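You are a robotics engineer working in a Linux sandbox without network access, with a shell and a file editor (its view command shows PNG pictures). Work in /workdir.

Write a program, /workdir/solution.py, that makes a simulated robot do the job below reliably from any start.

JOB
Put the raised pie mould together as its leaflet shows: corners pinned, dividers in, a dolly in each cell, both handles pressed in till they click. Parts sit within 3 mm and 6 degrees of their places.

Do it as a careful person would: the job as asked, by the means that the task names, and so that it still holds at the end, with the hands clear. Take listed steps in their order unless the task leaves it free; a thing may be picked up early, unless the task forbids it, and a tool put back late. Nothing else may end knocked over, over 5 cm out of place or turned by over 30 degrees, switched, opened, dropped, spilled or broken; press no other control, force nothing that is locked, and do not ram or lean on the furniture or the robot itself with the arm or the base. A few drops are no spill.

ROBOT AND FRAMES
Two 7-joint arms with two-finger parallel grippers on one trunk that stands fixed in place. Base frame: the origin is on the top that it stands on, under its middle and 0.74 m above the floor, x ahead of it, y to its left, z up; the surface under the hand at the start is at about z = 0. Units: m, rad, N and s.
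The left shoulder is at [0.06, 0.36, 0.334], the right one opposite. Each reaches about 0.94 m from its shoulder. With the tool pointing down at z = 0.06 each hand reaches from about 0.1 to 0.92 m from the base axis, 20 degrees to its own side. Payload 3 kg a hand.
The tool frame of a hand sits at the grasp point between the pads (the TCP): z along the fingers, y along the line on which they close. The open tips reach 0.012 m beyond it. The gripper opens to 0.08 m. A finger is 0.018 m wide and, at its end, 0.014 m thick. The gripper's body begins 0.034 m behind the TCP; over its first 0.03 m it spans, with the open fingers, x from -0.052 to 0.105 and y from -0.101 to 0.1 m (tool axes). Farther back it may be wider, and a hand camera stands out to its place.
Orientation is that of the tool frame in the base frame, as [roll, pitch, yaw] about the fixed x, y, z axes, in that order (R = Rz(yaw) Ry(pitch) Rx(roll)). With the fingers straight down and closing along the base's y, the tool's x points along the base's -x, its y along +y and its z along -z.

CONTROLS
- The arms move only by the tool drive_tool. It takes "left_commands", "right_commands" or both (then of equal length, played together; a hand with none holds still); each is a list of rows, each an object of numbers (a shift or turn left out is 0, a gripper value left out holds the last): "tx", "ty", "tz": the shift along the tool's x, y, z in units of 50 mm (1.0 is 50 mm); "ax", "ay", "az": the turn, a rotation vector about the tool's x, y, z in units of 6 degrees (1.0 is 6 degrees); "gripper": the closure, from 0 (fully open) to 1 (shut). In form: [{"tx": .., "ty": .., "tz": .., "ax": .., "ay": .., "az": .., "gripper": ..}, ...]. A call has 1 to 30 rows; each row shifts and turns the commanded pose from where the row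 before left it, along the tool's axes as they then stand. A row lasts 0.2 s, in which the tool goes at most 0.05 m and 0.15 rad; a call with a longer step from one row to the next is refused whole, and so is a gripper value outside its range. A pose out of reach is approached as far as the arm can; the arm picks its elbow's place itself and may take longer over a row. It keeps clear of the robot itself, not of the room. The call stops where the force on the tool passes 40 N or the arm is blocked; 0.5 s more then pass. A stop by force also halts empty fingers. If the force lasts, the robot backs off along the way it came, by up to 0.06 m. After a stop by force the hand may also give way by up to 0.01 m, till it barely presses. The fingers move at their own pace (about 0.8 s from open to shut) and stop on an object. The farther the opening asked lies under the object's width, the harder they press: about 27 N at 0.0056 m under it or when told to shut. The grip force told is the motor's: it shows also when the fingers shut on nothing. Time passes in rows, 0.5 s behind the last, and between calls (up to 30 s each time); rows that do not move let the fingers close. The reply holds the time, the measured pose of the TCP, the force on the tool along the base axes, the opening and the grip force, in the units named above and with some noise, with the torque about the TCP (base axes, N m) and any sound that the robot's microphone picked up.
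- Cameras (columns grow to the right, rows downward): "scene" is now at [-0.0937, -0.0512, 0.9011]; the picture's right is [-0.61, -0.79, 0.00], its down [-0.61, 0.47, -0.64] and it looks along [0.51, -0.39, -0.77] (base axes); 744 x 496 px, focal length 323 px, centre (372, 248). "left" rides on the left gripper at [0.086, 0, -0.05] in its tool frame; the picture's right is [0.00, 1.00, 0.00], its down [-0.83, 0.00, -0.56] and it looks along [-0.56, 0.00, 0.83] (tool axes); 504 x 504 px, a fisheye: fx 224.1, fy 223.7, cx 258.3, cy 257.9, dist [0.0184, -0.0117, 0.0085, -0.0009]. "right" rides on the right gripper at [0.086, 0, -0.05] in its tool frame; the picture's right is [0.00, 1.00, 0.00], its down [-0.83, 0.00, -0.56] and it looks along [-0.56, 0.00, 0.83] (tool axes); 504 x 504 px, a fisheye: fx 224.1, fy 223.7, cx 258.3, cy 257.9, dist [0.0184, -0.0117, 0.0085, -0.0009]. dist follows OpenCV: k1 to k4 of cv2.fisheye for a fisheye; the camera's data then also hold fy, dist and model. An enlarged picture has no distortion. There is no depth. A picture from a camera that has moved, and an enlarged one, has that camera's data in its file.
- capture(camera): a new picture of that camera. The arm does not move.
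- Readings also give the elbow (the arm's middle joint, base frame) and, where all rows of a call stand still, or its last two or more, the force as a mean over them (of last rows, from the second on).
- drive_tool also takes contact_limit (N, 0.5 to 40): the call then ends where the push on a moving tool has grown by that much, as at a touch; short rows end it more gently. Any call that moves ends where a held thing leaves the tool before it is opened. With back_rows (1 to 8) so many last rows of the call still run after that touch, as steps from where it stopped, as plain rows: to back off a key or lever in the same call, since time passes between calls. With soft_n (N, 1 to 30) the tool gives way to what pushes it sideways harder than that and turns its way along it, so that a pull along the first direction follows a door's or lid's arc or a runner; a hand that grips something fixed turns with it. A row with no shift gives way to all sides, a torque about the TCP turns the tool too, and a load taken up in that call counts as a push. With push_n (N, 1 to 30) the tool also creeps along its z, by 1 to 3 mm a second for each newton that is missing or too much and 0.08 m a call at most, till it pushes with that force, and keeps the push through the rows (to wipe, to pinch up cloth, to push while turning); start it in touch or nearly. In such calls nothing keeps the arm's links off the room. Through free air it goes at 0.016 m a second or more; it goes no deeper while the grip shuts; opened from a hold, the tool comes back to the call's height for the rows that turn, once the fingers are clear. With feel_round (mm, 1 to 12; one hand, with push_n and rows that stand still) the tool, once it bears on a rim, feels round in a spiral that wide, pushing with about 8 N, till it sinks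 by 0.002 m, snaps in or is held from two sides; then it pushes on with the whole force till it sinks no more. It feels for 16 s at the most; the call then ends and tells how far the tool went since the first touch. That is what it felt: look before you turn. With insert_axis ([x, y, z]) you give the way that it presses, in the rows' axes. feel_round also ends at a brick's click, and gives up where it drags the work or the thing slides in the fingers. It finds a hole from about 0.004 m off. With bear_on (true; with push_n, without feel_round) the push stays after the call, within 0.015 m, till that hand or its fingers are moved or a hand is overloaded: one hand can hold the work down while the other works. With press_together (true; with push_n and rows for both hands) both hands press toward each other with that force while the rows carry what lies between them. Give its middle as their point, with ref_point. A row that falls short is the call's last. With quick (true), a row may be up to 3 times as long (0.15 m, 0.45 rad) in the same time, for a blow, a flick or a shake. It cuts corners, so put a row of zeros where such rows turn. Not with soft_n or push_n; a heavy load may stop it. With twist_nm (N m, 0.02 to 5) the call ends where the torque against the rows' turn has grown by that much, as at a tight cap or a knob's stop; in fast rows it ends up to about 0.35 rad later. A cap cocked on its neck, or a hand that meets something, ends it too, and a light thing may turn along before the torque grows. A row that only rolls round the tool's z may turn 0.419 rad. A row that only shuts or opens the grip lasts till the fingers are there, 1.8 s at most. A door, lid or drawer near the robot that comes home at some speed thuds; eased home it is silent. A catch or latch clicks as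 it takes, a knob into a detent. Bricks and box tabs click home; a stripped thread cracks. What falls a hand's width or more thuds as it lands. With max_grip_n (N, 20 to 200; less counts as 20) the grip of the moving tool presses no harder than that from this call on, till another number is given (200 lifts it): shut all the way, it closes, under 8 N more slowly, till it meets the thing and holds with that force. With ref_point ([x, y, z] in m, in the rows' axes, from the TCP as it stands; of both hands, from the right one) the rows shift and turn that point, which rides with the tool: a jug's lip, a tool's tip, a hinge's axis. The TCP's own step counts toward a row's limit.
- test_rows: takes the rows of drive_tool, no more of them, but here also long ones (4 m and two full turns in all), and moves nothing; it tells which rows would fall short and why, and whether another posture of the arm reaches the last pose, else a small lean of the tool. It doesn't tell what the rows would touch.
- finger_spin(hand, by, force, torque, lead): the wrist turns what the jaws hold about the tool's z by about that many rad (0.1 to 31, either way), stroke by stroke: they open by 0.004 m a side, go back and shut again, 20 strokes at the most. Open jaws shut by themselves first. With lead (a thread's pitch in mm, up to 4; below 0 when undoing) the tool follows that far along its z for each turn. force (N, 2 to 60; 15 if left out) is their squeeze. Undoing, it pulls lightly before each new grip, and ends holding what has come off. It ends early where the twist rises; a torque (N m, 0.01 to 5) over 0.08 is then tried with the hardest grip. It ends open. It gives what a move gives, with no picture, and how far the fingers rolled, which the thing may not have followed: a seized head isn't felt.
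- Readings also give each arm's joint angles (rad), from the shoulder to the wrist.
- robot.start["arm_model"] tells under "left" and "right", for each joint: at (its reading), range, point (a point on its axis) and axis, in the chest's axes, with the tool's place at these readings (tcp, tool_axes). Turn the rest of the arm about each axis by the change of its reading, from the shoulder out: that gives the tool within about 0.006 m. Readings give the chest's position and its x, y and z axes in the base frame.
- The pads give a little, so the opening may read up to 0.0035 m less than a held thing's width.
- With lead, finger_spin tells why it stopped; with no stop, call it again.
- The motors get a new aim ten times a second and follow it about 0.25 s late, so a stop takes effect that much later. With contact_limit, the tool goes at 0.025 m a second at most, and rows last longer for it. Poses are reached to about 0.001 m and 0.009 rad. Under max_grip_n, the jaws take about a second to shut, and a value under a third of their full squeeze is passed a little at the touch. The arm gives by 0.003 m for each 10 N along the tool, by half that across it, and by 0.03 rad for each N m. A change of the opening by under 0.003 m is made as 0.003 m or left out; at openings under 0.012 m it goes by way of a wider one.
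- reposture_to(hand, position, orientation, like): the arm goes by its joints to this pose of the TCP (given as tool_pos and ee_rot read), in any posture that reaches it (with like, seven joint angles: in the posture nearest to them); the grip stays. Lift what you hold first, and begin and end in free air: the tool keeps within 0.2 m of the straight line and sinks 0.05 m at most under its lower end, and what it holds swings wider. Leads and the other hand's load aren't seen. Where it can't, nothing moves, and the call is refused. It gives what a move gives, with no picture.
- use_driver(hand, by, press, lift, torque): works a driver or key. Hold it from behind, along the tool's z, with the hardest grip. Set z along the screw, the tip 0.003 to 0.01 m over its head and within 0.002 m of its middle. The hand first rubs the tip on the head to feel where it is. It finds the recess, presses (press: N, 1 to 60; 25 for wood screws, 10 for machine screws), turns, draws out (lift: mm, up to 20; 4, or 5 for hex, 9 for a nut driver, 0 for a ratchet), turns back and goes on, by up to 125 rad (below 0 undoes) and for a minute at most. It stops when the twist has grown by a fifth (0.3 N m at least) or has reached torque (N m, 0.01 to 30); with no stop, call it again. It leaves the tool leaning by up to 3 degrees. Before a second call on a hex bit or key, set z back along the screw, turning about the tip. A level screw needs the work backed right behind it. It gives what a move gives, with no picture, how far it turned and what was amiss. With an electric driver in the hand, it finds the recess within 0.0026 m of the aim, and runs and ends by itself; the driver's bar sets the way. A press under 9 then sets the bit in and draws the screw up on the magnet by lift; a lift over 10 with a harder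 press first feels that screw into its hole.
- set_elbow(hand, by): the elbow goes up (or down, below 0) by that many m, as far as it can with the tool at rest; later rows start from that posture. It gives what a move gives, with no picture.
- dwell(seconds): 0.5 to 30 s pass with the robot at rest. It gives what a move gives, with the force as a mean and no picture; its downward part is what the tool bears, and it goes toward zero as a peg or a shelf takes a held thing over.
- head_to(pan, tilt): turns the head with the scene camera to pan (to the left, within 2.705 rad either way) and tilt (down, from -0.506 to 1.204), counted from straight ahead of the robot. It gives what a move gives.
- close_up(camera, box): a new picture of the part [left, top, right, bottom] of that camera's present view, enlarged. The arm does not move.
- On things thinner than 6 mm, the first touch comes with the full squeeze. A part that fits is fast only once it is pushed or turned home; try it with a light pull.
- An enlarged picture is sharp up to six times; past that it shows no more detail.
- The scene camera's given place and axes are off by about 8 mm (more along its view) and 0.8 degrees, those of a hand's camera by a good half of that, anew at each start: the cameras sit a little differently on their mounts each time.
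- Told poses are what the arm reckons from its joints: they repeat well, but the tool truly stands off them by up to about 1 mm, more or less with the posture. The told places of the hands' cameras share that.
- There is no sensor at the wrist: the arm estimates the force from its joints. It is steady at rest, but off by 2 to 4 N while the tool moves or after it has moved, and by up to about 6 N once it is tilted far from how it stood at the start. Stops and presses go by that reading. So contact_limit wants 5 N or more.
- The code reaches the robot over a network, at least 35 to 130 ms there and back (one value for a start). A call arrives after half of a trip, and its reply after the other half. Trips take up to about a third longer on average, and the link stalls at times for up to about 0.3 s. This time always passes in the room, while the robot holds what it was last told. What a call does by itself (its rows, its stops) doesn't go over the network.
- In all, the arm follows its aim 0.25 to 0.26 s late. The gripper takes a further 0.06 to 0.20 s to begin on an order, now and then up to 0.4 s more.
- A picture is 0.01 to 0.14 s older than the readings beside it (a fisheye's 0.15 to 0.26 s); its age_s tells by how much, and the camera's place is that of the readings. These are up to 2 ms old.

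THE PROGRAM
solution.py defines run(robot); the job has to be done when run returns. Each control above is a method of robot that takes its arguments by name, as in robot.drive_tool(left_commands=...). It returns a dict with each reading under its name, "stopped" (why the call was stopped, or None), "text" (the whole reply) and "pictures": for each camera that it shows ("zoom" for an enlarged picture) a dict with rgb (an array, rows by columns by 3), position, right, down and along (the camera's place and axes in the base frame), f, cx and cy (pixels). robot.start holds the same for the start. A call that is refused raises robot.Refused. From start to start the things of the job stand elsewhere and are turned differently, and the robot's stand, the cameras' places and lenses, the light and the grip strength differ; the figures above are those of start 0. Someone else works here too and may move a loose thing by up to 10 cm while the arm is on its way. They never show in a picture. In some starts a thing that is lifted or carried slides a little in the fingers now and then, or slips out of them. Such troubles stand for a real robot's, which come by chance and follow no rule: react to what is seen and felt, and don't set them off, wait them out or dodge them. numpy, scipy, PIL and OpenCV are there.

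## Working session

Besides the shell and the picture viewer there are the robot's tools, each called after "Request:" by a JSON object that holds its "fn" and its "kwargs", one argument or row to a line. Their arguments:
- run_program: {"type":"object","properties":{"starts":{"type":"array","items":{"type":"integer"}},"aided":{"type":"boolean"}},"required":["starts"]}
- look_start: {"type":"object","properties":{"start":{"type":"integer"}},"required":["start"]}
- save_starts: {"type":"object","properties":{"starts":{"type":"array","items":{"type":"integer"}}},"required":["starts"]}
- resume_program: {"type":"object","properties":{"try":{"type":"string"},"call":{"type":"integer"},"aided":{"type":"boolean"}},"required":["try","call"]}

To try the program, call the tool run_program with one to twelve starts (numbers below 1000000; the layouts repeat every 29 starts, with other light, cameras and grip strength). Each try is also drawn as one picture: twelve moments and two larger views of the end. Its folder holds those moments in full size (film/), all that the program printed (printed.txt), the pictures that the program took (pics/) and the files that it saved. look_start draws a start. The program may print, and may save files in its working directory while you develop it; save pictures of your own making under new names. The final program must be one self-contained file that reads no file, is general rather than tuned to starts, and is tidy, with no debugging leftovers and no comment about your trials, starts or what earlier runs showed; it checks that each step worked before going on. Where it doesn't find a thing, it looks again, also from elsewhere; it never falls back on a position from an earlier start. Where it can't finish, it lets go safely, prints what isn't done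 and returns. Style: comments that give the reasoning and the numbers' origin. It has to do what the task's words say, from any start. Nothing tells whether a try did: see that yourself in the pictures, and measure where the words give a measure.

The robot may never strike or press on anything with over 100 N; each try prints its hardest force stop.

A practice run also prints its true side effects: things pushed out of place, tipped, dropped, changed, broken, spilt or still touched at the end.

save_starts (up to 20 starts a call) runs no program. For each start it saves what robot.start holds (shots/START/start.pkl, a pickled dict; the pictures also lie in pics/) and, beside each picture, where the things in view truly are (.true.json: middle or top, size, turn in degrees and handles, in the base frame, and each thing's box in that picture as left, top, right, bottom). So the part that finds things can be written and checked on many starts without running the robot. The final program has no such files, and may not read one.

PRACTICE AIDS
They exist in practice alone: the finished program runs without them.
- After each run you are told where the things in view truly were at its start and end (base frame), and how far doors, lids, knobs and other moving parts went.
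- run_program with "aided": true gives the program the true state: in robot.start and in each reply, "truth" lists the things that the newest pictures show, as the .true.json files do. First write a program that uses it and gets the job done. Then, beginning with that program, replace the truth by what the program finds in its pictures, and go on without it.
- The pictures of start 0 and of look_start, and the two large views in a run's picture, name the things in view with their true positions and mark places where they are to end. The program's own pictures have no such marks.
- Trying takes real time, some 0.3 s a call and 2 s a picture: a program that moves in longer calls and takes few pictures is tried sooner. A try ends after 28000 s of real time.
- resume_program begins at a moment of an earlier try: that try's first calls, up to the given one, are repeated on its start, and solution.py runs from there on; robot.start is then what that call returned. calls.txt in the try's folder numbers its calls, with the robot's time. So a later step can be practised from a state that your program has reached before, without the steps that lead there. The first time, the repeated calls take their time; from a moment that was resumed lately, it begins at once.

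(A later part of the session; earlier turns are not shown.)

View /workdir/view/a.png

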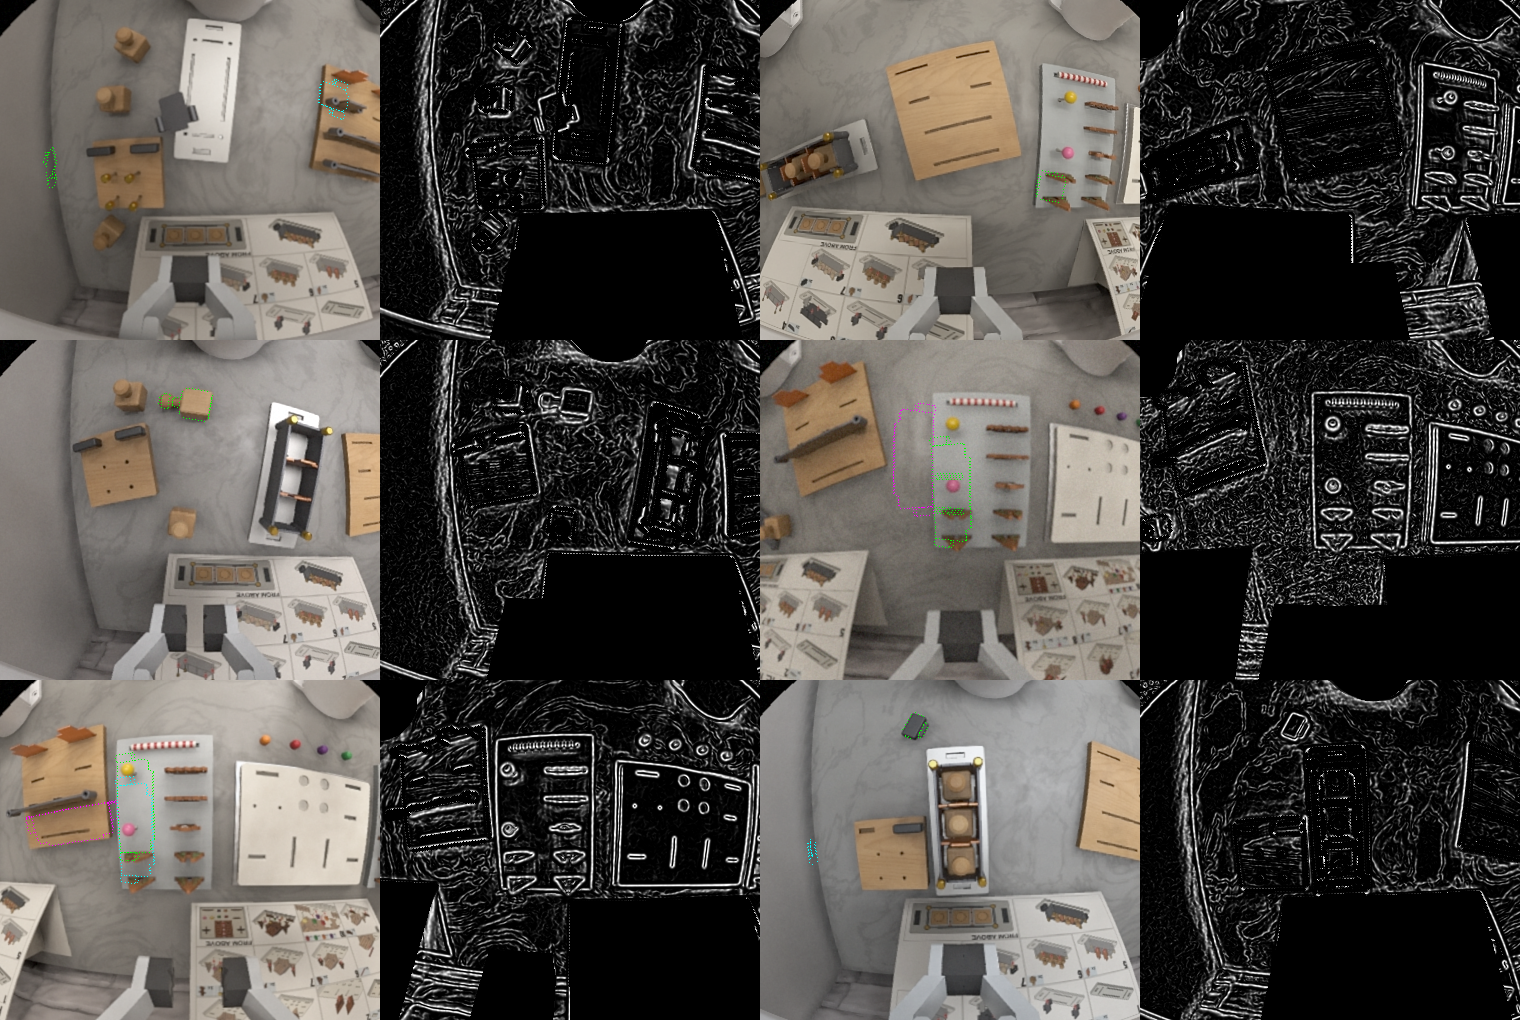

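```bash
cd /workdir && ls && wc src/* && cat src/a_head.py src/b_shape.py src/c_parts.py
```

```text
exp
pics
runs
shots
solution.py
src
start0
tools
view
   106    346   2468 src/a_head.py
   110    652   4904 src/b_shape.py
   219   1269   8406 src/c_parts.py
   149   1038   7509 src/d_view.py
   265   1760  13434 src/e_scene.py
   131    831   7259 src/e_stray.py
   196   1478  10561 src/f_arm.py
   327   2161  15933 src/g_plan.py
   143    863   7542 src/h_robot.py
   524   2787  24219 src/i_job.py
  2170  13185 102235 total
"""Put the raised pie mould together in the order of its leaflet.

The hand camera finds and measures every thing by fitting its drawn edges to the
pictures.  A small planner picks a grasp and an arm posture for each part, because the
kit lies close to the arm's own foot and to a wall.  Lengths are in metres, except in
the drawings of the parts, which are in millimetres.
"""
import collections
import contextlib
import copy
import functools
import itertools
import re

import cv2
import numpy as np
from scipy.linalg import eigvalsh
from scipy.ndimage import gaussian_filter, map_coordinates, maximum_filter1d
from scipy.spatial import ConvexHull
from scipy.spatial.distance import cdist
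from scipy.spatial.transform import Rotation

MM = 0.001
PI = np.pi
RNG = np.random.default_rng(0)


class Trouble(Exception):
    """A step did not work; the text says what was seen or felt."""


# ----------------------------------------------------------------------------- poses

def pose(shift=(0, 0, 0), turn=(0, 0, 0)):
    """4 x 4 pose from a shift and a rotation vector."""
    T = np.eye(4)
    T[:3, :3] = cv2.Rodrigues(np.array(turn, float))[0]
    T[:3, 3] = shift
    return T


def flat(x=0.0, y=0.0, z=0.0, yaw=0.0):
    return pose((x, y, z), (0, 0, yaw))


def moved(x):
    return pose(x[:3], x[3:6])


def inv(T):
    out = np.eye(4)
    out[:3, :3] = T[:3, :3].T
    out[:3, 3] = -T[:3, :3].T @ T[:3, 3]
    return out


def apply(T, points):
    return points @ T[:3, :3].T + T[:3, 3]


def raised(T, by):
    return flat(z=by) @ T


def turn_of(T):
    return Rotation.from_matrix(T[:3, :3]).as_rotvec()


def yaw_of(T):
    return np.arctan2(T[1, 0], T[0, 0])


def tilt_of(T):
    return np.arccos(np.clip(T[2, 2], -1, 1))


def upright(T, height=0.0):
    """The pose without its tilt; the point at that height on its axis stays put."""
    return flat(*(T @ flat(z=height))[:3, 3], yaw_of(T)) @ flat(z=-height)


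def on_table(T):
    return flat(*T[:2, 3], 0, yaw_of(T))


def norm(v):
    return np.sqrt((np.asarray(v) ** 2).sum(-1))


def unit(v):
    return v / np.maximum(norm(v), 1e-12)[..., None]


def apart(A, B):
    return norm(A[:3, 3] - B[:3, 3])


def wrap(angle, period=2 * PI):
    return (angle + period / 2) % period - period / 2


def hand_down(yaw, lean=0.0):
    """Tool pointing down with its camera side heading to yaw; lean > 0 lifts the camera."""
    return flat(yaw=yaw) @ pose(turn=(PI, 0, 0)) @ pose(turn=(0, lean, 0))


# ---------------------------------------------------------------------------- shapes

class Shape:
    """A drawing of a thing: edges for the camera, convex solids for hiding and hitting."""

    STEP = 0.6  # mm between edge points; pictures thin them out to a few pixels

    def __init__(self):
        self.points = np.zeros((0, 3))
        self.along = np.zeros((0, 3))
        self.radius = np.zeros(0)  # not 0: the point lies on the axis of a rounded edge
        self.solids = []
        self.boxes = []

    def add(self, points, along, radius=0.0):
        self.points = np.vstack([self.points, points * MM])
        self.along = np.vstack([self.along, unit(along) + 0 * points])
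        self.radius = np.r_[self.radius, np.full(len(points), radius * MM)]

    def line(self, a, b, radius=0.0):
        a, b = np.array(a, float), np.array(b, float)
        n = int(norm(b - a) / self.STEP + 0.43)
        t = (np.arange(1, n - 1) + 0.5) / n
        for r in ((radius, -radius) if radius else (0,)):
            self.add(a + t[:, None] * (b - a), b - a, r)

    def loop(self, corners):
        for a, b in zip(corners, corners[1:] + corners[:1]):
            self.line(a, b)

    def frame(self, x, y, z, half_x, half_y):
        self.loop([(x + i * half_x, y + j * half_y, z)
                   for i, j in ((1, 1), (-1, 1), (-1, -1), (1, -1))])

    def ring(self, x, y, z, r):
        a = np.linspace(0, 2 * PI, int(2 * PI * r / self.STEP), endpoint=False)
        c, s = np.cos(a), np.sin(a)
        self.add(np.c_[x + r * c, y + r * s, z + 0 * a], np.c_[-s, c, 0 * a])

    def solid(self, corners):
        corners = np.array(corners, float) * MM
        self.solids.append(np.unique(ConvexHull(corners).equations.round(7), axis=0))
        self.boxes.append((corners.min(0), corners.max(0)))

    def block(self, xs, ys, zs):
        self.solid(list(itertools.product(xs, ys, zs)))

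    def plate(self, half_outline, thickness):
        """Edges of a plate in the x-z plane, from the right half of its outline."""
        outline = half_outline + [(-x, z) for x, z in half_outline[::-1]]
        for y in (-thickness / 2, thickness / 2):
            self.loop([(x, y, z) for x, z in outline])
        for x, z in outline:
            self.line((x, -thickness / 2, z), (x, thickness / 2, z))

    def slab(self, half_outline, thickness):
        self.solid([(i * x, j * thickness / 2, z)
                    for x, z in half_outline for i in (-1, 1) for j in (-1, 1)])

    def turned(self, x, profile):
        """A convex body of revolution about an upright axis, from its (radius, z) rims."""
        a = np.linspace(0, 2 * PI, 20, endpoint=False)
        for r, z in profile:
            self.ring(x, 0, z, r)
        for (r0, z0), (r1, z1) in zip(profile, profile[1:]):
            if r0 == r1:
                self.line((x, 0, z0), (x, 0, z1), r0)
        self.solid(np.vstack([np.c_[x + r * np.cos(a), r * np.sin(a), z + 0 * a]
                              for r, z in profile]))

    def rounded(self, half_x, half_y, z0, z1, r):
        """A box whose edges are rounded with radius r: only its outline shows."""
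        core = np.array(list(itertools.product((r - half_x, half_x - r),
                                               (r - half_y, half_y - r), (z0 + r, z1 - r))))
        for a, b in itertools.combinations(core, 2):
            if np.count_nonzero(a != b) == 1:
                self.line(a, b, r)
        ball = unit(np.array([d for d in itertools.product((0, 1, 2), repeat=3) if any(d)]))
        self.solid(np.vstack([c + r * ball * np.sign(c - core.mean(0)) for c in core]))

    def bounds(self):
        return np.min(self.boxes, (0, 1)), np.max(self.boxes, (0, 1))

    def corners(self):
        return np.array(list(itertools.product(*zip(*self.bounds()))))

    def middle(self):
        return np.mean(self.bounds(), 0)

    def edges_from(self, eye):
        """The edge points; those of a rounded edge lie where the eye's rays graze it."""
        return self.points + self.radius[:, None] * unit(np.cross(self.along, self.points - eye))

    def hides(self, eye, points, grow):
        """Which lines from the eye to the points (own frame) pass through the solids."""
        hidden = np.zeros(len(points), bool)
        low, high = self.bounds() if self.solids else np.zeros((2, 3))
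        beside = norm(np.cross(unit(points - eye), (low + high) / 2 - eye))
        if np.all(beside > norm(high - low) / 2):
            return hidden
        for planes in self.solids:
            start = planes[:, :3] @ eye + planes[:, 3] - grow
            rate = (points - eye) @ planes[:, :3].T
            t = -start / np.where(abs(rate) < 1e-12, 1e-12, rate)
            enter = np.where(rate <= -1e-12, t, 0).max(1, initial=0)
            leave = np.where(rate > -1e-12, t, 1).min(1, initial=1)
            hidden |= enter < leave
        return hidden



# -------------------------------------------------------------------------- drawings
# Sizes in mm, measured on the kit.  Each origin is the middle of the thing's underside.

def draw_board(half_x, half_y, height):
    s = Shape()
    s.block((-half_x, half_x), (-half_y, half_y), (0, height))
    for k in (-1, 1):  # the corners are rounded, so the lines stop short of them
        s.line((5 - half_x, k * half_y, height), (half_x - 5, k * half_y, height))
        s.line((k * half_x, 5 - half_y, height), (k * half_x, half_y - 5, height))
    return s


def draw_base():
    s = draw_board(135.7, 49.85, 14)
    for k in (-1, 1):
        s.frame(0, k * 32, 14, 61.3, 3.3)
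        s.frame(k * 90, 0, 14, 3.3, 19.3)
        s.frame(k * 120, 0, 14, 5.3, 16.3)
        s.ring(k * 90, 32, 14, 4.1)
        s.ring(k * 90, -32, 14, 4.1)
    return s


def draw_rack():
    s = draw_board(100, 110, 18)
    for k in (-1, 1):
        s.frame(0, 60 + k * 30, 18, 60.5, 2.4)
        s.frame(k * 56, -30, 18, 18.5, 2.4)
        s.frame(k * 56, -90, 18, 30.4, 2.1)
    return s


def draw_block():
    s = draw_board(65, 65, 32)
    for k in (-1, 1):
        s.ring(k * 22.4, -2, 32, 2.9)
        s.ring(k * 22.4, 43, 32, 2.9)
        s.frame(k * 41, -47, 32, 15.5, 4.6)
    return s


def draw_wall(outline, knuckle_x, knuckle_z):
    s = Shape()
    s.plate(outline, 3.9)
    s.slab(outline[:3], 3.9)
    s.slab(outline[3:], 3.9)
    for x in (-knuckle_x, knuckle_x):
        s.turned(x, [(7.25, z) for z in knuckle_z])
        s.ring(x, 0, knuckle_z[1], 4.5)  # the funnel that takes the pin
    return s


def draw_short_wall():
    outline = [(16.5, 0), (18, 1.5), (18, 8), (24.8, 8), (23.75, 64.7), (20.95, 68)]
    return draw_wall(outline, 32, (8, 36.2))


def draw_long_wall():
    s = draw_wall([(58.5, 0), (60, 1.5), (60, 8), (79, 8), (82.2, 11.2), (82.2, 68)],
                  90, (37, 68))
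    for x in (-32.7, -25.3, 25.3, 32.7):  # ribs for the dividers, on the -y face only
        s.block((x - 1.7, x + 1.7), (-5, -2), (8, 65))
        for side in (-1.7, 1.7):
            s.line((x + side, -5, 8), (x + side, -5, 63))
    return s


def draw_divider():
    s = Shape()
    outline = [(27.9, 0), (29.5, 1.6), (29.5, 56), (16, 56), (12.9, 78)]
    s.plate(outline, 2.9)
    s.slab(outline[:3], 2.9)
    s.slab(outline[3:], 2.9)
    return s


def draw_pin():
    s = Shape()
    s.turned(0, [(1.0, 0), (2.5, 2), (2.5, 67)])
    s.turned(0, [(7, 67), (7, 81), (5, 83)])
    return s


def draw_dolly():
    s = Shape()
    s.rounded(22.2, 22.2, 0.6, 51, 4.3)
    s.turned(0, [(8.85, 51), (8.85, 65.7)])
    s.turned(0, [(8.85, 65.7), (13.4, 71), (13.4, 83.7), (8.1, 89.5)])
    return s


def draw_handle():
    s = Shape()
    s.rounded(23.9, 7.9, 8, 38, 3.5)
    tab = [(13.5, 0), (15, 1.5), (15, 8)]
    s.plate(tab, 8)
    s.slab(tab, 8)
    return s


def draw_leaflet():
    """From the middle of its lower edge; the sheet leans back on a wedge."""
    s = Shape()
    s.solid([(x, y, z) for x in (-210, 210) for y, z in ((0, 0), (190, 0), (190, 268), (0, 2))])
    s.line((-210, 0, 2), (210, 0, 2))
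    for x in (-210, 210):
        s.line((x, 0, 2), (x, 95, 135))
    return s


def draw_finger():
    """In the tool's frame, with its pad's face at y = 0."""
    s = Shape()
    s.block((-8.9, 8.9), (0, 14.3), (-5.2, 10.3))
    slant = np.linspace((8.9, 8.15, 15.5, -5.2), (10, 18.1, 26.6, -24), 3)
    for ends in (slant[:2], slant[1:]):
        s.solid([(k * x, y, z) for k in (-1, 1) for x, *ys, z in ends for y in ys])
    s.block((-10, 10), (11, 27), (-40, -25))
    return s


def draw_hand_edges(gap):
    """What the hand's camera sees of the palm and of the fingers at that opening."""
    s = Shape()
    s.line((16.2, -80, -35.15), (16.2, 80, -35.15))
    edges = [((8.5, 1, 9.5), (8.5, 14, 9.5)), ((8.5, 1, -5.7), (8.5, 9.5, -5.7)),
             ((-8.5, 1, -5.9), (-8.5, 8.5, -5.9)), ((8.5, 8.3, -5.7), (-8.5, 8.1, -5.9)),
             ((8.5, 9.4, -5), (8.5, 9.3, 10)), ((8.5, 14.5, -5), (8.5, 14.35, 9)),
             ((8.5, 7.5, -5.2), (10, 18.3, -24)), ((8.5, 15.25, -5.2), (10, 26.2, -24)),
             ((-8.5, 7.15, -5.2), (-9.7, 14.8, -18.4))]
    for ends, side in itertools.product(np.array(edges) + (0, gap / MM / 2, 0), (-1, 1)):
        s.line(*ends * (1, side, 1))
    return s


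def draw_palm():
    s = Shape()
    s.slab([(10, -34), (16.2, -35.2), (21, -38), (21, -46)], 208)
    for half, zs in ((25, (-65, -46)), (32, (-118, -65))):
        s.block((-half, half), (-104, 104), zs)
    s.block((-52, -24), (-17, 17), (-83, -45))     # plug
    s.block((-32, 32), (-92, 92), (-158, -118))    # cable and wrist buttons
    return s


def draw_camera():
    s = Shape()
    s.block((74, 113), (-14, 14), (-86, -49))
    s.block((28, 80), (-7, 7), (-105, -70))        # bracket
    return s


BASE, RACK, BLOCK = draw_base(), draw_rack(), draw_block()
LEAFLET, LEAFLET_SLOPE = draw_leaflet(), np.arctan2(266, 190)
FINGER, PALM, CAMERA = draw_finger(), draw_palm(), draw_camera()


# A way to take a part.  floor: height on the part down to which the fingertips go; the deeper,
# the farther a part can slide before it is lost.  width: between the pads.  heading: of the
# tool's x in degrees, None for any.  shift: along that heading.  slant: of the line on which
# the fingers close; with it, the tips go 4 mm beyond the floor.
Hold = collections.namedtuple("Hold", "floor width heading shift slant cost", defaults=(0,) * 4)


class Kind:
    """A sort of part.

    turns:  in how many turns about the upright it fits its place; None for any
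    gates:  heights above its place at which it has to meet a slot, a hole or a groove
    wobble: by how many mrad it may turn in a slot, about its own x, y and z
    places: (x, y, z, yaw in degrees) on the base, from the leaflet's plan
    sunk:   how deep it stands in its place, so that no finger can hold it below that
    """

    def __init__(self, name, shape, holds, turns, gates, wobble, places, sunk=0):
        self.name, self.shape, self.holds, self.turns = name, shape, holds, turns
        self.gates, self.sunk = np.array(gates) * MM, sunk * MM
        self.play = (1.3, 1.3, 0.7, *wobble)
        self.places = [in_mm(*place) for place in places]


def in_mm(x, y, z, yaw=0):
    return flat(x * MM, y * MM, z * MM, np.radians(yaw))


SHORT = Kind("short wall", draw_short_wall(),
             [Hold(42, 4), Hold(48, 4), Hold(42, 47.3, 90, cost=3)], turns=2, gates=[8],
             wobble=(30, 3, 15), places=[(90, 0, 6, 90), (-90, 0, 6, 90)])
LONG = Kind("long wall", draw_long_wall(),
            [Hold(42, 4), Hold(48, 4), Hold(42, 4, 0, 45), Hold(42, 4, 0, -45)], turns=1,
            gates=[32, 8], wobble=(30, 2, 8), places=[(0, 32, 6, 0), (0, -32, 6, 180)])
PIN = Kind("pin", draw_pin(), [Hold(60, 14, None)], turns=None, gates=[67], wobble=(25, 25, 0),
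           places=[(x, y, 7) for x in (90, -90) for y in (32, -32)], sunk=67)
DIVIDER = Kind("divider", draw_divider(),
               [Hold(51, 3), Hold(60, 3), Hold(40, 59, 90, cost=5)], turns=2, gates=[60],
               wobble=(30, 3, 12), places=[(29, 0, 14, 90), (-29, 0, 14, 90)])
# The knob's two cones face each other at 0.72 rad: held so, the hand fits into a corner.
DOLLY = Kind("dolly", draw_dolly(),
             [Hold(63, 27, None), Hold(71, 27, None),
              Hold(78, 28, None, 0, 0.72), Hold(78, 28, None, 0, -0.72)], turns=4, gates=[78],
             wobble=(3, 3, 30), places=[(0, 0, 14), (59, 0, 14), (-59, 0, 14)])
# Beside the short wall there is room only for fingers that hold a handle by its ends.
HANDLE = Kind("handle", draw_handle(),
              [Hold(12, 48, 90), Hold(17, 48, 90), Hold(22, 48, 90), Hold(24, 48, 90, 4),
               Hold(24, 48, 90, -4), Hold(12, 16), Hold(20, 16)], turns=2, gates=[8],
              wobble=(5, 3, 25), places=[(120, 0, 6, 90), (-120, 0, 6, 90)])
ORDER = (SHORT, LONG, PIN, DIVIDER, DOLLY, HANDLE)

# The slots and holes of the two wooden holders in which the kit stands.
IN_RACK = ([(LONG, in_mm(0, y, 10)) for y in (30, 90)]
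           + [(SHORT, in_mm(x, -30, 10)) for x in (-56, 56)]
           + [(DIVIDER, in_mm(x, -90, 9)) for x in (-56, 56)])
IN_BLOCK = ([(PIN, in_mm(x, y, 6)) for x in (-22.4, 22.4) for y in (-2, 43)]
            + [(HANDLE, in_mm(x, -47, 24)) for x in (-41, 41)])

TABLE = Shape()
TABLE.block((-2000, 2000), (-2000, 2000), (-100, 0))
```

```bash
cd /workdir && cat src/d_view.py src/e_scene.py
```

```text
# -------------------------------------------------------------------------- pictures

class View:
    """One picture, the pose of its camera and the (shape, pose) pairs of the hand in it."""

    def __init__(self, picture, camera, hand=()):
        self.data, self.camera, self.hand = picture, camera, list(hand)
        self.rgb = np.asarray(picture["rgb"])
        # Ratios of brightness do not depend on the light; the 12 keeps grain in the dark low.
        self.log = np.log(self.rgb.astype(np.float32) + 12)
        self.fisheye = picture.get("model") == "fisheye"

    def pixels(self, P):
        """Pixel places of points given in the camera's frame."""
        d = self.data
        if self.fisheye:
            r = np.hypot(P[..., 0], P[..., 1]) + 1e-12
            angle = np.arctan2(r, P[..., 2])
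            scale = angle * np.polyval([*d["dist"][::-1], 1], np.minimum(angle, 1.6) ** 2) / r
        else:
            scale = 1 / np.maximum(P[..., 2], 1e-6)
        centre = [d["cx"] - 0.5, d["cy"] - 0.5]  # arrays count from a pixel's middle
        return P[..., :2] * scale[..., None] * [d["f"], d.get("fy", d["f"])] + centre

    def shows(self, uv, rim=4):
        size = np.array(self.rgb.shape[1::-1])
        inside = np.all((uv > rim) & (uv < size - 1 - rim), -1)
        if self.fisheye:  # the lens draws a disc of 254 px radius
            inside &= norm(uv - [self.data["cx"], self.data["cy"]]) < 252 - rim
        return inside


def seen_edges(view, shape, T, screens):
    """Edge points of a shape (T: shape to camera) that the view shows, 3 px or more apart."""
    eye = inv(T)[:3, 3]
    points = shape.edges_from(eye)
    uv = view.pixels(apply(T, points))
    run = view.pixels(apply(T, points + shape.along * Shape.STEP * MM)) - uv
    length = np.minimum(norm(run), 3) * view.shows(uv)
    keep = np.flatnonzero(np.diff(np.floor(np.cumsum(length) / 3), prepend=0))
    keep = keep[~shape.hides(eye, points[keep], -0.1 * MM)]
    for screen, S in screens:
        keep = keep[~screen.hides(inv(S)[:3, 3], apply(inv(S) @ T, points[keep]), 0.7 * MM)]
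    return points[keep], uv[keep], unit(run[keep])


def edge_strength(view, uv, run, reach, taps):
    """Contrast across the drawn edges, from -reach to +reach pixels off them."""
    pitch = reach / (taps // 2)
    blur = max(0.6, 0.6 * float(np.median(pitch)))
    image = cv2.GaussianBlur(view.log, (0, 0), blur)
    steps = (np.arange(taps + 2) - taps // 2 - 1) * pitch[:, None]
    across = uv[:, None] + steps[..., None] * (run[:, None, ::-1] * [-1, 1])
    profile = 0
    for side in (-1.5, 0, 1.5):
        at = (across + side * run[:, None]).astype(np.float32)
        profile = profile + cv2.remap(image, at, None, cv2.INTER_CUBIC,
                                      borderMode=cv2.BORDER_REPLICATE) / 3
    slope = norm(profile[:, 2:] - profile[:, :-2]) / (2 * pitch[:, None])
    return slope * np.hypot(blur, 0.8)


class Fit:
    """Fits numbers x (0 = as expected) so that drawn edges fall on edges in the pictures.

    Each sight is (view, shape, place, screens): place(x) is the shape's pose in the camera's
    frame, screens are the (shape, pose) pairs that may hide it.  spread says how far each
    number may be off.  support is the share of the drawn edges that were found, in the
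    direction where it is least: a thing that has slid along its long edges keeps those.
    """

    TAPS = 41
    FAINT = 0.035  # contrast at which an edge counts half; grain and wood stay below it

    def __init__(self, sights, spread):
        self.sights = sights
        self.spread = np.array(spread, float)
        self.x = np.zeros(len(spread))
        self.support, self.doubt, self.count = 0.0, 0.0, 0
        width = 1.0
        while width > 0.02 and self.search(width) > 6:
            width *= 0.4
        for _ in range(3):
            self.settle()

    def gather(self, width):
        """Per edge point: pixels moved per unit of x, reach in pixels, contrasts, direction."""
        out = []
        for view, shape, place, screens in self.sights:
            points, uv, run = seen_edges(view, shape, place(self.x), screens)
            if len(points):
                normal = run[:, ::-1] * [-1, 1]
                J = np.stack([((view.pixels(apply(place(self.x + d), points)) - uv) * normal).sum(1)
                              for d in 1e-6 * np.eye(len(self.x))], 1) / 1e-6
                reach = np.clip(2.5 * width * norm(J * self.spread), 5, 150)
                out.append((J, reach, edge_strength(view, uv, run, reach, self.TAPS), run))
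        return [np.concatenate(column) for column in zip(*out)] if out else None

    def search(self, width):
        """Try many x at once and take the best; returns the reach in pixels that it had."""
        data = self.gather(width)
        if data is None:
            return 0
        # The few edges across a thin plate get as much say as the many along it.
        run = data[3]
        say = np.cumsum((run @ np.linalg.inv(run.T @ run + 8 * np.eye(2)) * run).sum(1))
        J, reach, contrast, _ = (a[np.searchsorted(say, np.linspace(0, say[-1], 400))] for a in data)
        half = self.TAPS // 2
        crest = contrast / (maximum_filter1d(contrast, 5, axis=1) + 1e-9)
        merit = crest ** 2 * contrast ** 2 / (contrast ** 2 + (2 * self.FAINT) ** 2)
        merit[:, [0, -1]] = merit.mean(1, keepdims=True)
        best, cloud = np.zeros((1, len(self.x))), width * self.spread
        for count in (3000, 1500, 700, 400):
            tries = best[RNG.integers(len(best), size=count)]
            tries = np.vstack([best, tries + RNG.normal(size=tries.shape) * cloud])
            tap = np.clip(np.rint(tries @ (J.T * half / reach)).astype(int) + half, 0, 2 * half)
            score = merit[np.arange(len(J)), tap].mean(1)
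            score -= 0.003 * (((self.x + tries) / self.spread) ** 2).sum(1)
            best, cloud = tries[np.argsort(-score)[:24]], cloud * 0.4
        self.x = self.x + best[0]
        return np.percentile(reach, 75)

    def settle(self):
        """Least squares on the nearest crests of contrast, to a fraction of a pixel."""
        data = self.gather(0)
        if data is None:
            return
        J, reach, contrast, run = data
        left, mid, right = contrast[:, :-2], contrast[:, 1:-1], contrast[:, 2:]
        merit = ((mid > left) & (mid >= right)) * mid ** 2 / (mid ** 2 + self.FAINT ** 2)
        tap = np.arange(1, self.TAPS - 1) - self.TAPS // 2
        tap = tap + np.clip((right - left) / np.maximum(2 * (2 * mid - left - right), 1e-9), -1, 1)
        where = tap * reach[:, None] / (self.TAPS // 2)
        rows, step = np.arange(len(J)), 0 * self.x
        prior = 3 / self.spread ** 2  # neighbours on an edge err alike: three count as one
        for gate in (2.0, 1.5, 1.0, 1.0):
            off = where - (J @ step)[:, None]
            near = merit * np.exp(-0.5 * (off / gate) ** 2)
            pick = near.argmax(1)
            weight = near[rows, pick]
            H = (J.T * weight) @ J + np.diag(prior)
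            step = np.linalg.solve(H, (J.T * weight) @ where[rows, pick] - prior * self.x)
        self.x = self.x + step
        found = (merit * mid)[rows, pick] / (contrast.max(1) + 1e-9)
        found *= np.exp(-0.5 * (off[rows, pick] / 0.7) ** 2)
        drawn = run.T @ run + np.eye(2)
        self.support = eigvalsh((run.T * found) @ run, drawn)[0]
        self.doubt = eigvalsh((run.T * (1 - found)) @ run, drawn)[1]
        self.count = len(J)

# ----------------------------------------------------------------------------- scene

# A fit's support is 0.5 to 0.7 where the thing is, and 0.2 to 0.35 where it is not.
SURE, LIKELY = 0.45, 0.37
UNSEEN = -1.0


class Thing:
    """A shape at a pose.  It moves with its holder: the rack, block, base or hand."""

    def __init__(self, name, shape, T=np.eye(4), holder=None, kind=None):
        self.name, self.shape, self.kind = name, shape, kind
        self.width = None    # between the pads, while it is held
        self.taken = None    # its pose in the hand as the fingers shut, or after a slide
        self.lost = False    # a part whose pose is only where it was last known to be
        self.astray = False  # a part that stands neither on the table nor down in a slot
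        self.home = False    # seen or felt to be down in its place
        self.clicked = False
        self.put(T, holder)

    def put(self, T, holder):
        self.holder = holder
        self.local = inv(pose_of(holder)) @ T

    @property
    def pose(self):
        return pose_of(self.holder) @ self.local

    def corners(self):
        return apply(self.pose, self.shape.corners())


def pose_of(holder):
    return holder.pose if holder else np.eye(4)


class TopView:
    """The table from above, on a grid, at any height; made from several pictures."""

    CELL = 0.003
    XS, YS = np.arange(-0.1, 0.8, CELL), np.arange(-1.0, 0.7, CELL)

    def __init__(self, views, load=None):
        self.views = views
        self.clear = np.ones(views[0].rgb.shape[:2], np.uint8)
        if load:  # a part in the hand covers the same pixels in every picture
            uv = views[-1].pixels(apply(inv(views[-1].camera) @ load.pose, load.shape.points))
            cv2.fillConvexPoly(self.clear, cv2.convexHull(uv.astype(np.int32)), 0)
            self.clear = cv2.erode(self.clear, np.ones((21, 21)))
        self.layers = {}

    def layer(self, cue, z):
        """A cue at height z (mm), as a mean in which the nearest cameras count most."""
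        if (cue, z) not in self.layers:
            grid = np.stack(np.meshgrid(self.XS, self.YS, z * MM, indexing="ij"), -1)[:, :, 0]
            total, weights = 0, 1.0
            for view in self.views:
                P = apply(inv(view.camera), grid)
                uv = view.pixels(P).astype(np.float32)
                # Most of a picture is grey table: its median takes out light and colour cast.
                grey = np.median(view.log[40:300, 100:400], (0, 1))
                image = cv2.remap(view.log, uv, None, cv2.INTER_LINEAR) - grey
                weight = view.shows(uv, 6) * cv2.remap(self.clear, uv, None, 0) / norm(P) ** 5
                total, weights = total + weight * getattr(self, cue)(image), weights + weight
            self.layers[cue, z] = gaussian_filter(total / weights, 0.7)
        return self.layers[cue, z]

    @staticmethod
    def wood(image):
        return np.clip((image[..., 0] - image[..., 2] - 0.15) / 0.3, 0, 1)

    @staticmethod
    def light(image):
        return np.clip(image.mean(2), -0.6, 0.6)

    @staticmethod
    def edge(image):
        """+1 on an edge along x, -1 on one along y: twice its heading, as a complex number."""
        gx, gy = np.gradient(image, axis=(0, 1))
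        doubled = ((gy - 1j * gx) ** 2).mean(2)
        return doubled / (abs(doubled) + 0.04 ** 2)

    def scan(self, probes, yaws, allowed):
        """Yield score and pose where a pattern of (cue, weight, z, points) probes fits best."""
        best = np.full(allowed.shape, -9, np.float32)
        heading = np.zeros(allowed.shape)
        pad, (rows, columns) = 90, allowed.shape
        for yaw in yaws:
            score = np.zeros_like(best)
            for cue, weight, z, points in probes:
                spin = np.exp(-2j * yaw) if cue == "edge" else 1
                field = (self.layer(cue, z) * spin).real * weight / len(points)
                field = np.pad(field.astype(np.float32), pad)
                cells = points * MM @ flat(yaw=yaw)[:2, :2].T / self.CELL
                for i, j in np.rint(cells).astype(int) + pad:
                    score += field[i:i + rows, j:j + columns]
            heading[score > best] = yaw
            best = np.maximum(best, score)
        best[~allowed] = -9
        while best.max() > 0:
            i, j = np.unravel_index(best.argmax(), best.shape)
            yield best[i, j], flat(self.XS[i], self.YS[j], 0, heading[i, j])
            best[max(i - 5, 0):i + 6, max(j - 5, 0):j + 6] = -9

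    def table_side(self):
        """y of the table's right edge: the one long line along x beyond the arm's foot."""
        score = self.layer("edge", 0).real[(self.XS > 0.08) & (self.XS < 0.6)].mean(0)
        score[self.YS > FOOT[1, 3] - 0.15] = 0
        note('side', self.YS[score.argmax()].round(3), score.max().round(2))
        return self.YS[score.argmax()] if score.max() > 0.25 else None

    def nearest(self, T):
        return sorted(self.views, key=lambda view: apart(view.camera, T))[:2]

    def inside(self, T, low, high):
        grid = np.stack(np.meshgrid(self.XS, self.YS, 0, indexing="ij"), -1)[:, :, 0]
        P = apply(inv(T), grid)
        return np.all((P > low) & (P < high), -1)


def rim(half_x, half_y, count):
    """Points round a rectangle."""
    t = np.linspace(-1, 1, count, endpoint=False)
    one = np.ones(count)
    return np.c_[np.r_[t, one, -t, -one] * half_x, np.r_[-one, t, one, -t] * half_y]


def level_edges(items, z, weights):
    """Probes for the edges at height z (mm) that run along x and along y."""
    points = np.vstack([apply(T, shape.points) for shape, T in items]) / MM
    along = np.vstack([shape.along @ T[:3, :3].T for shape, T in items])
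    found = [points[(abs(points[:, 2] - z) < 1) & (abs(along[:, k]) > 0.9), :2] for k in (0, 1)]
    return [("edge", sign * weight, z, spots[::len(spots) // 40 + 1])
            for sign, weight, spots in zip((1, -1), weights, found) if weight and len(spots)]


def pattern(shape, riders):
    """How to search the top view for a shape: its probes and the headings to try."""
    if shape is LEAFLET:  # its white margin against the darker table; it faces the robot
        probes = [("light", sign, 3, np.c_[np.linspace(-200, 200, 16), np.full(16, 2 + 6 * sign)])
                  for sign in (1, -1)]
        for z, sign in itertools.product((25, 50, 85), (1, -1)):
            x, y = 210 - 6 * sign, z / np.tan(LEAFLET_SLOPE)
            probes.append(("light", sign / 3, z, np.array([(x, y), (-x, y)])))
        return probes, np.arange(-0.4, 0.4, 0.02) - PI / 2
    if shape is DOLLY.shape:  # wood within its knob and body, none round them
        rings = ((0.5, 85, 6), (0.3, 50, 16), (0.2, 3, 16), (-0.3, 85, 26), (-0.4, 50, 30),
                 (-0.3, 3, 30))
        return [("wood", w, z, rim(r, r, 3)) for w, z, r in rings], np.arange(0, PI / 2, 0.13)
    x, y, z = np.rint(shape.bounds()[1] / MM)
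    items = [(shape, np.eye(4))] + [(part.shape, part.local) for part in riders]
    wall_tops = level_edges(items, z + 60, (0.5, 0))
    if shape is BASE:
        return level_edges(items[:1], z, (0.7, 0.7)) + wall_tops, np.arange(0, 2 * PI, 0.04)
    probes = [("wood", 0.6, z, rim(x - 6, y - 6, 5)), ("wood", 0.4, z, rim(0.57 * x, 0.57 * y, 2)),
              ("wood", -0.5, z, rim(x + 6, y + 6, 4)), ("wood", -0.5, 3, rim(x + 6, y + 6, 4))]
    for part in riders:  # black handles and brass heads tell the block's front from its back
        if part.kind in (HANDLE, PIN):
            weight, height = (-0.2, 50) if part.kind is HANDLE else (0.03, 85)
            probes.append(("wood", weight, height, part.local[None, :2, 3] / MM))
    return probes + level_edges(items[:1], z, (0.15, 0.15)) + wall_tops, np.arange(0, 2 * PI, 0.05)


class Scene:
    """What is known of the table."""

    def __init__(self):
        self.things = []
        self.base, self.rack, self.block = map(Thing, ("base", "rack", "block"), (BASE, RACK, BLOCK))
        self.side = UNSEEN  # y of the table's right edge; the room's wall stands just beyond it
        self.back = 1.0   # x of the wall behind the table
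        self.left = 0.8   # y from which on the other kit lies

    def riders(self, holder):
        return [thing for thing in self.things if thing.holder is holder]

    def present(self):
        return [thing for thing in self.things if not thing.lost]

    def ground(self, spots):
        """Height of what a fallen part would lie on at each of the spots."""
        height = np.zeros(len(spots))
        tops = [(holder, holder.shape.bounds()[1]) for holder in (self.base, self.rack, self.block)]
        if not self.loose(LONG):  # the rim of the mould
            tops.append((self.base, np.array([92, 34, 74]) * MM))
        for holder, corner in tops:
            height[np.all(abs(apply(inv(holder.pose), spots))[:, :2] < corner[:2], 1)] = corner[2]
        return height

    def imagine(self):
        """A copy of the scene in which things can be moved about, and each thing's twin in it."""
        later, twin = copy.copy(self), {thing: copy.copy(thing) for thing in self.things}
        later.things, later.base = list(twin.values()), twin[self.base]
        for thing in later.things:
            thing.holder = twin.get(thing.holder, thing.holder)
        return later, twin

    def loose(self, kind):
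        return [part for part in self.things if part.kind is kind and part.holder is not self.base]

    def open_places(self, kind):
        """Empty places on the base, the farthest from the arm's foot first."""
        taken = [part.local for part in self.riders(self.base) if part.kind is kind]
        places = [T for T in kind.places if all(apart(T, other) > 0.02 for other in taken)]
        return sorted(places, key=lambda T: -apart(self.base.pose @ T, FOOT))

    def screens(self, view, member):
        """What may hide a thing in a picture."""
        return view.hand + [(other.shape, inv(view.camera) @ other.pose)
                            for other in self.present() if other is not member]

    def measure(self, thing, views, spread, pivot=None, alone=False, starts=None):
        """Fit a thing's pose.  spread: (x, y, z in mm, turns in mrad) in the pivot's frame.

        The search is random and may catch a wrong edge, so the best of some starts counts.
        """
        pivot = thing.pose if pivot is None else pivot
        members, fits = [thing] + ([] if alone else self.riders(thing)), []
        for start in starts or [np.eye(4)] * 2:
            sights = []
            for view, member in itertools.product(views, members):
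                A, B = inv(view.camera) @ pivot @ start, inv(pivot) @ member.pose
                sights.append((view, member.shape, lambda x, A=A, B=B: A @ moved(x) @ B,
                               self.screens(view, member)))
            fits.append(Fit(sights, np.maximum(spread, 1e-3) * 0.001))
            fits[-1].pose = pivot @ start @ moved(fits[-1].x) @ inv(pivot) @ thing.pose
        fit = max(fits, key=lambda fit: fit.support - fit.doubt)
        note('   fit', thing.name, 'held' * (type(thing.holder).__name__ == 'Arm') + 'alone' * alone, (np.r_[(inv(pivot) @ fit.pose @ inv(thing.pose) @ pivot)[:3, 3], turn_of(inv(pivot) @ fit.pose @ inv(thing.pose) @ pivot)] * 1000).round(1), 'sup %.2f %.2f n %d' % (fit.support, 1 - fit.doubt, fit.count))
        return fit

    def measure_on_table(self, thing, views, far=3, alone=False):
        """Fit a thing that may have slid on the table by some mm."""
        swing = 0.7 * far / abs(thing.shape.corners()[:, :2]).max()  # as far at its ends
        # Most of a dolly's edges are round and fit at any heading: try its body at several.
        headings = np.arange(-2, 3) * PI / 10 if thing.kind is DOLLY else (0, 0)
        return self.measure(thing, views, (far, far, 0.7, 2, 2, swing),
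                            flat(*thing.corners().mean(0)[:2]), alone,
                            [flat(yaw=yaw) for yaw in headings])

    def find(self, thing, top, known):
        """Put a thing where the top view shows it; False if it is nowhere to be seen.

        A thing that is known already is sought round its last place and heading.
        """
        probes, yaws = pattern(thing.shape, self.riders(thing))
        before, allowed = thing.pose, top.inside(np.eye(4), -2, (2, self.left + 0.1, 2))
        if known:
            allowed &= top.inside(on_table(before), -0.16, 0.16)
            yaws = yaws if thing.kind else yaws[abs(wrap(yaws - yaw_of(before))) < 1.2]
        for other in self.things:
            if other is not thing and not other.holder:
                low, high = other.shape.bounds()
                allowed &= ~top.inside(other.pose, low - 0.018, high + 0.018)
        best = 0, None
        for score, T in itertools.islice(top.scan(probes, yaws, allowed), 5):
            thing.put(T, None)
            fit = self.measure_on_table(thing, top.nearest(T), 4)
            note('      score %.2f' % score)
            likely = fit.support > LIKELY or thing.shape is LEAFLET  # that is drawn only roughly
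            if likely and score + fit.support > max(best[0], 1.05):
                best = score + fit.support, on_table(fit.pose)
        thing.put(best[1] if best[0] else before, None)
        note('find', thing.name, best[0], thing.pose[:2, 3], np.degrees(yaw_of(thing.pose)))
        return best[0] > 0
```

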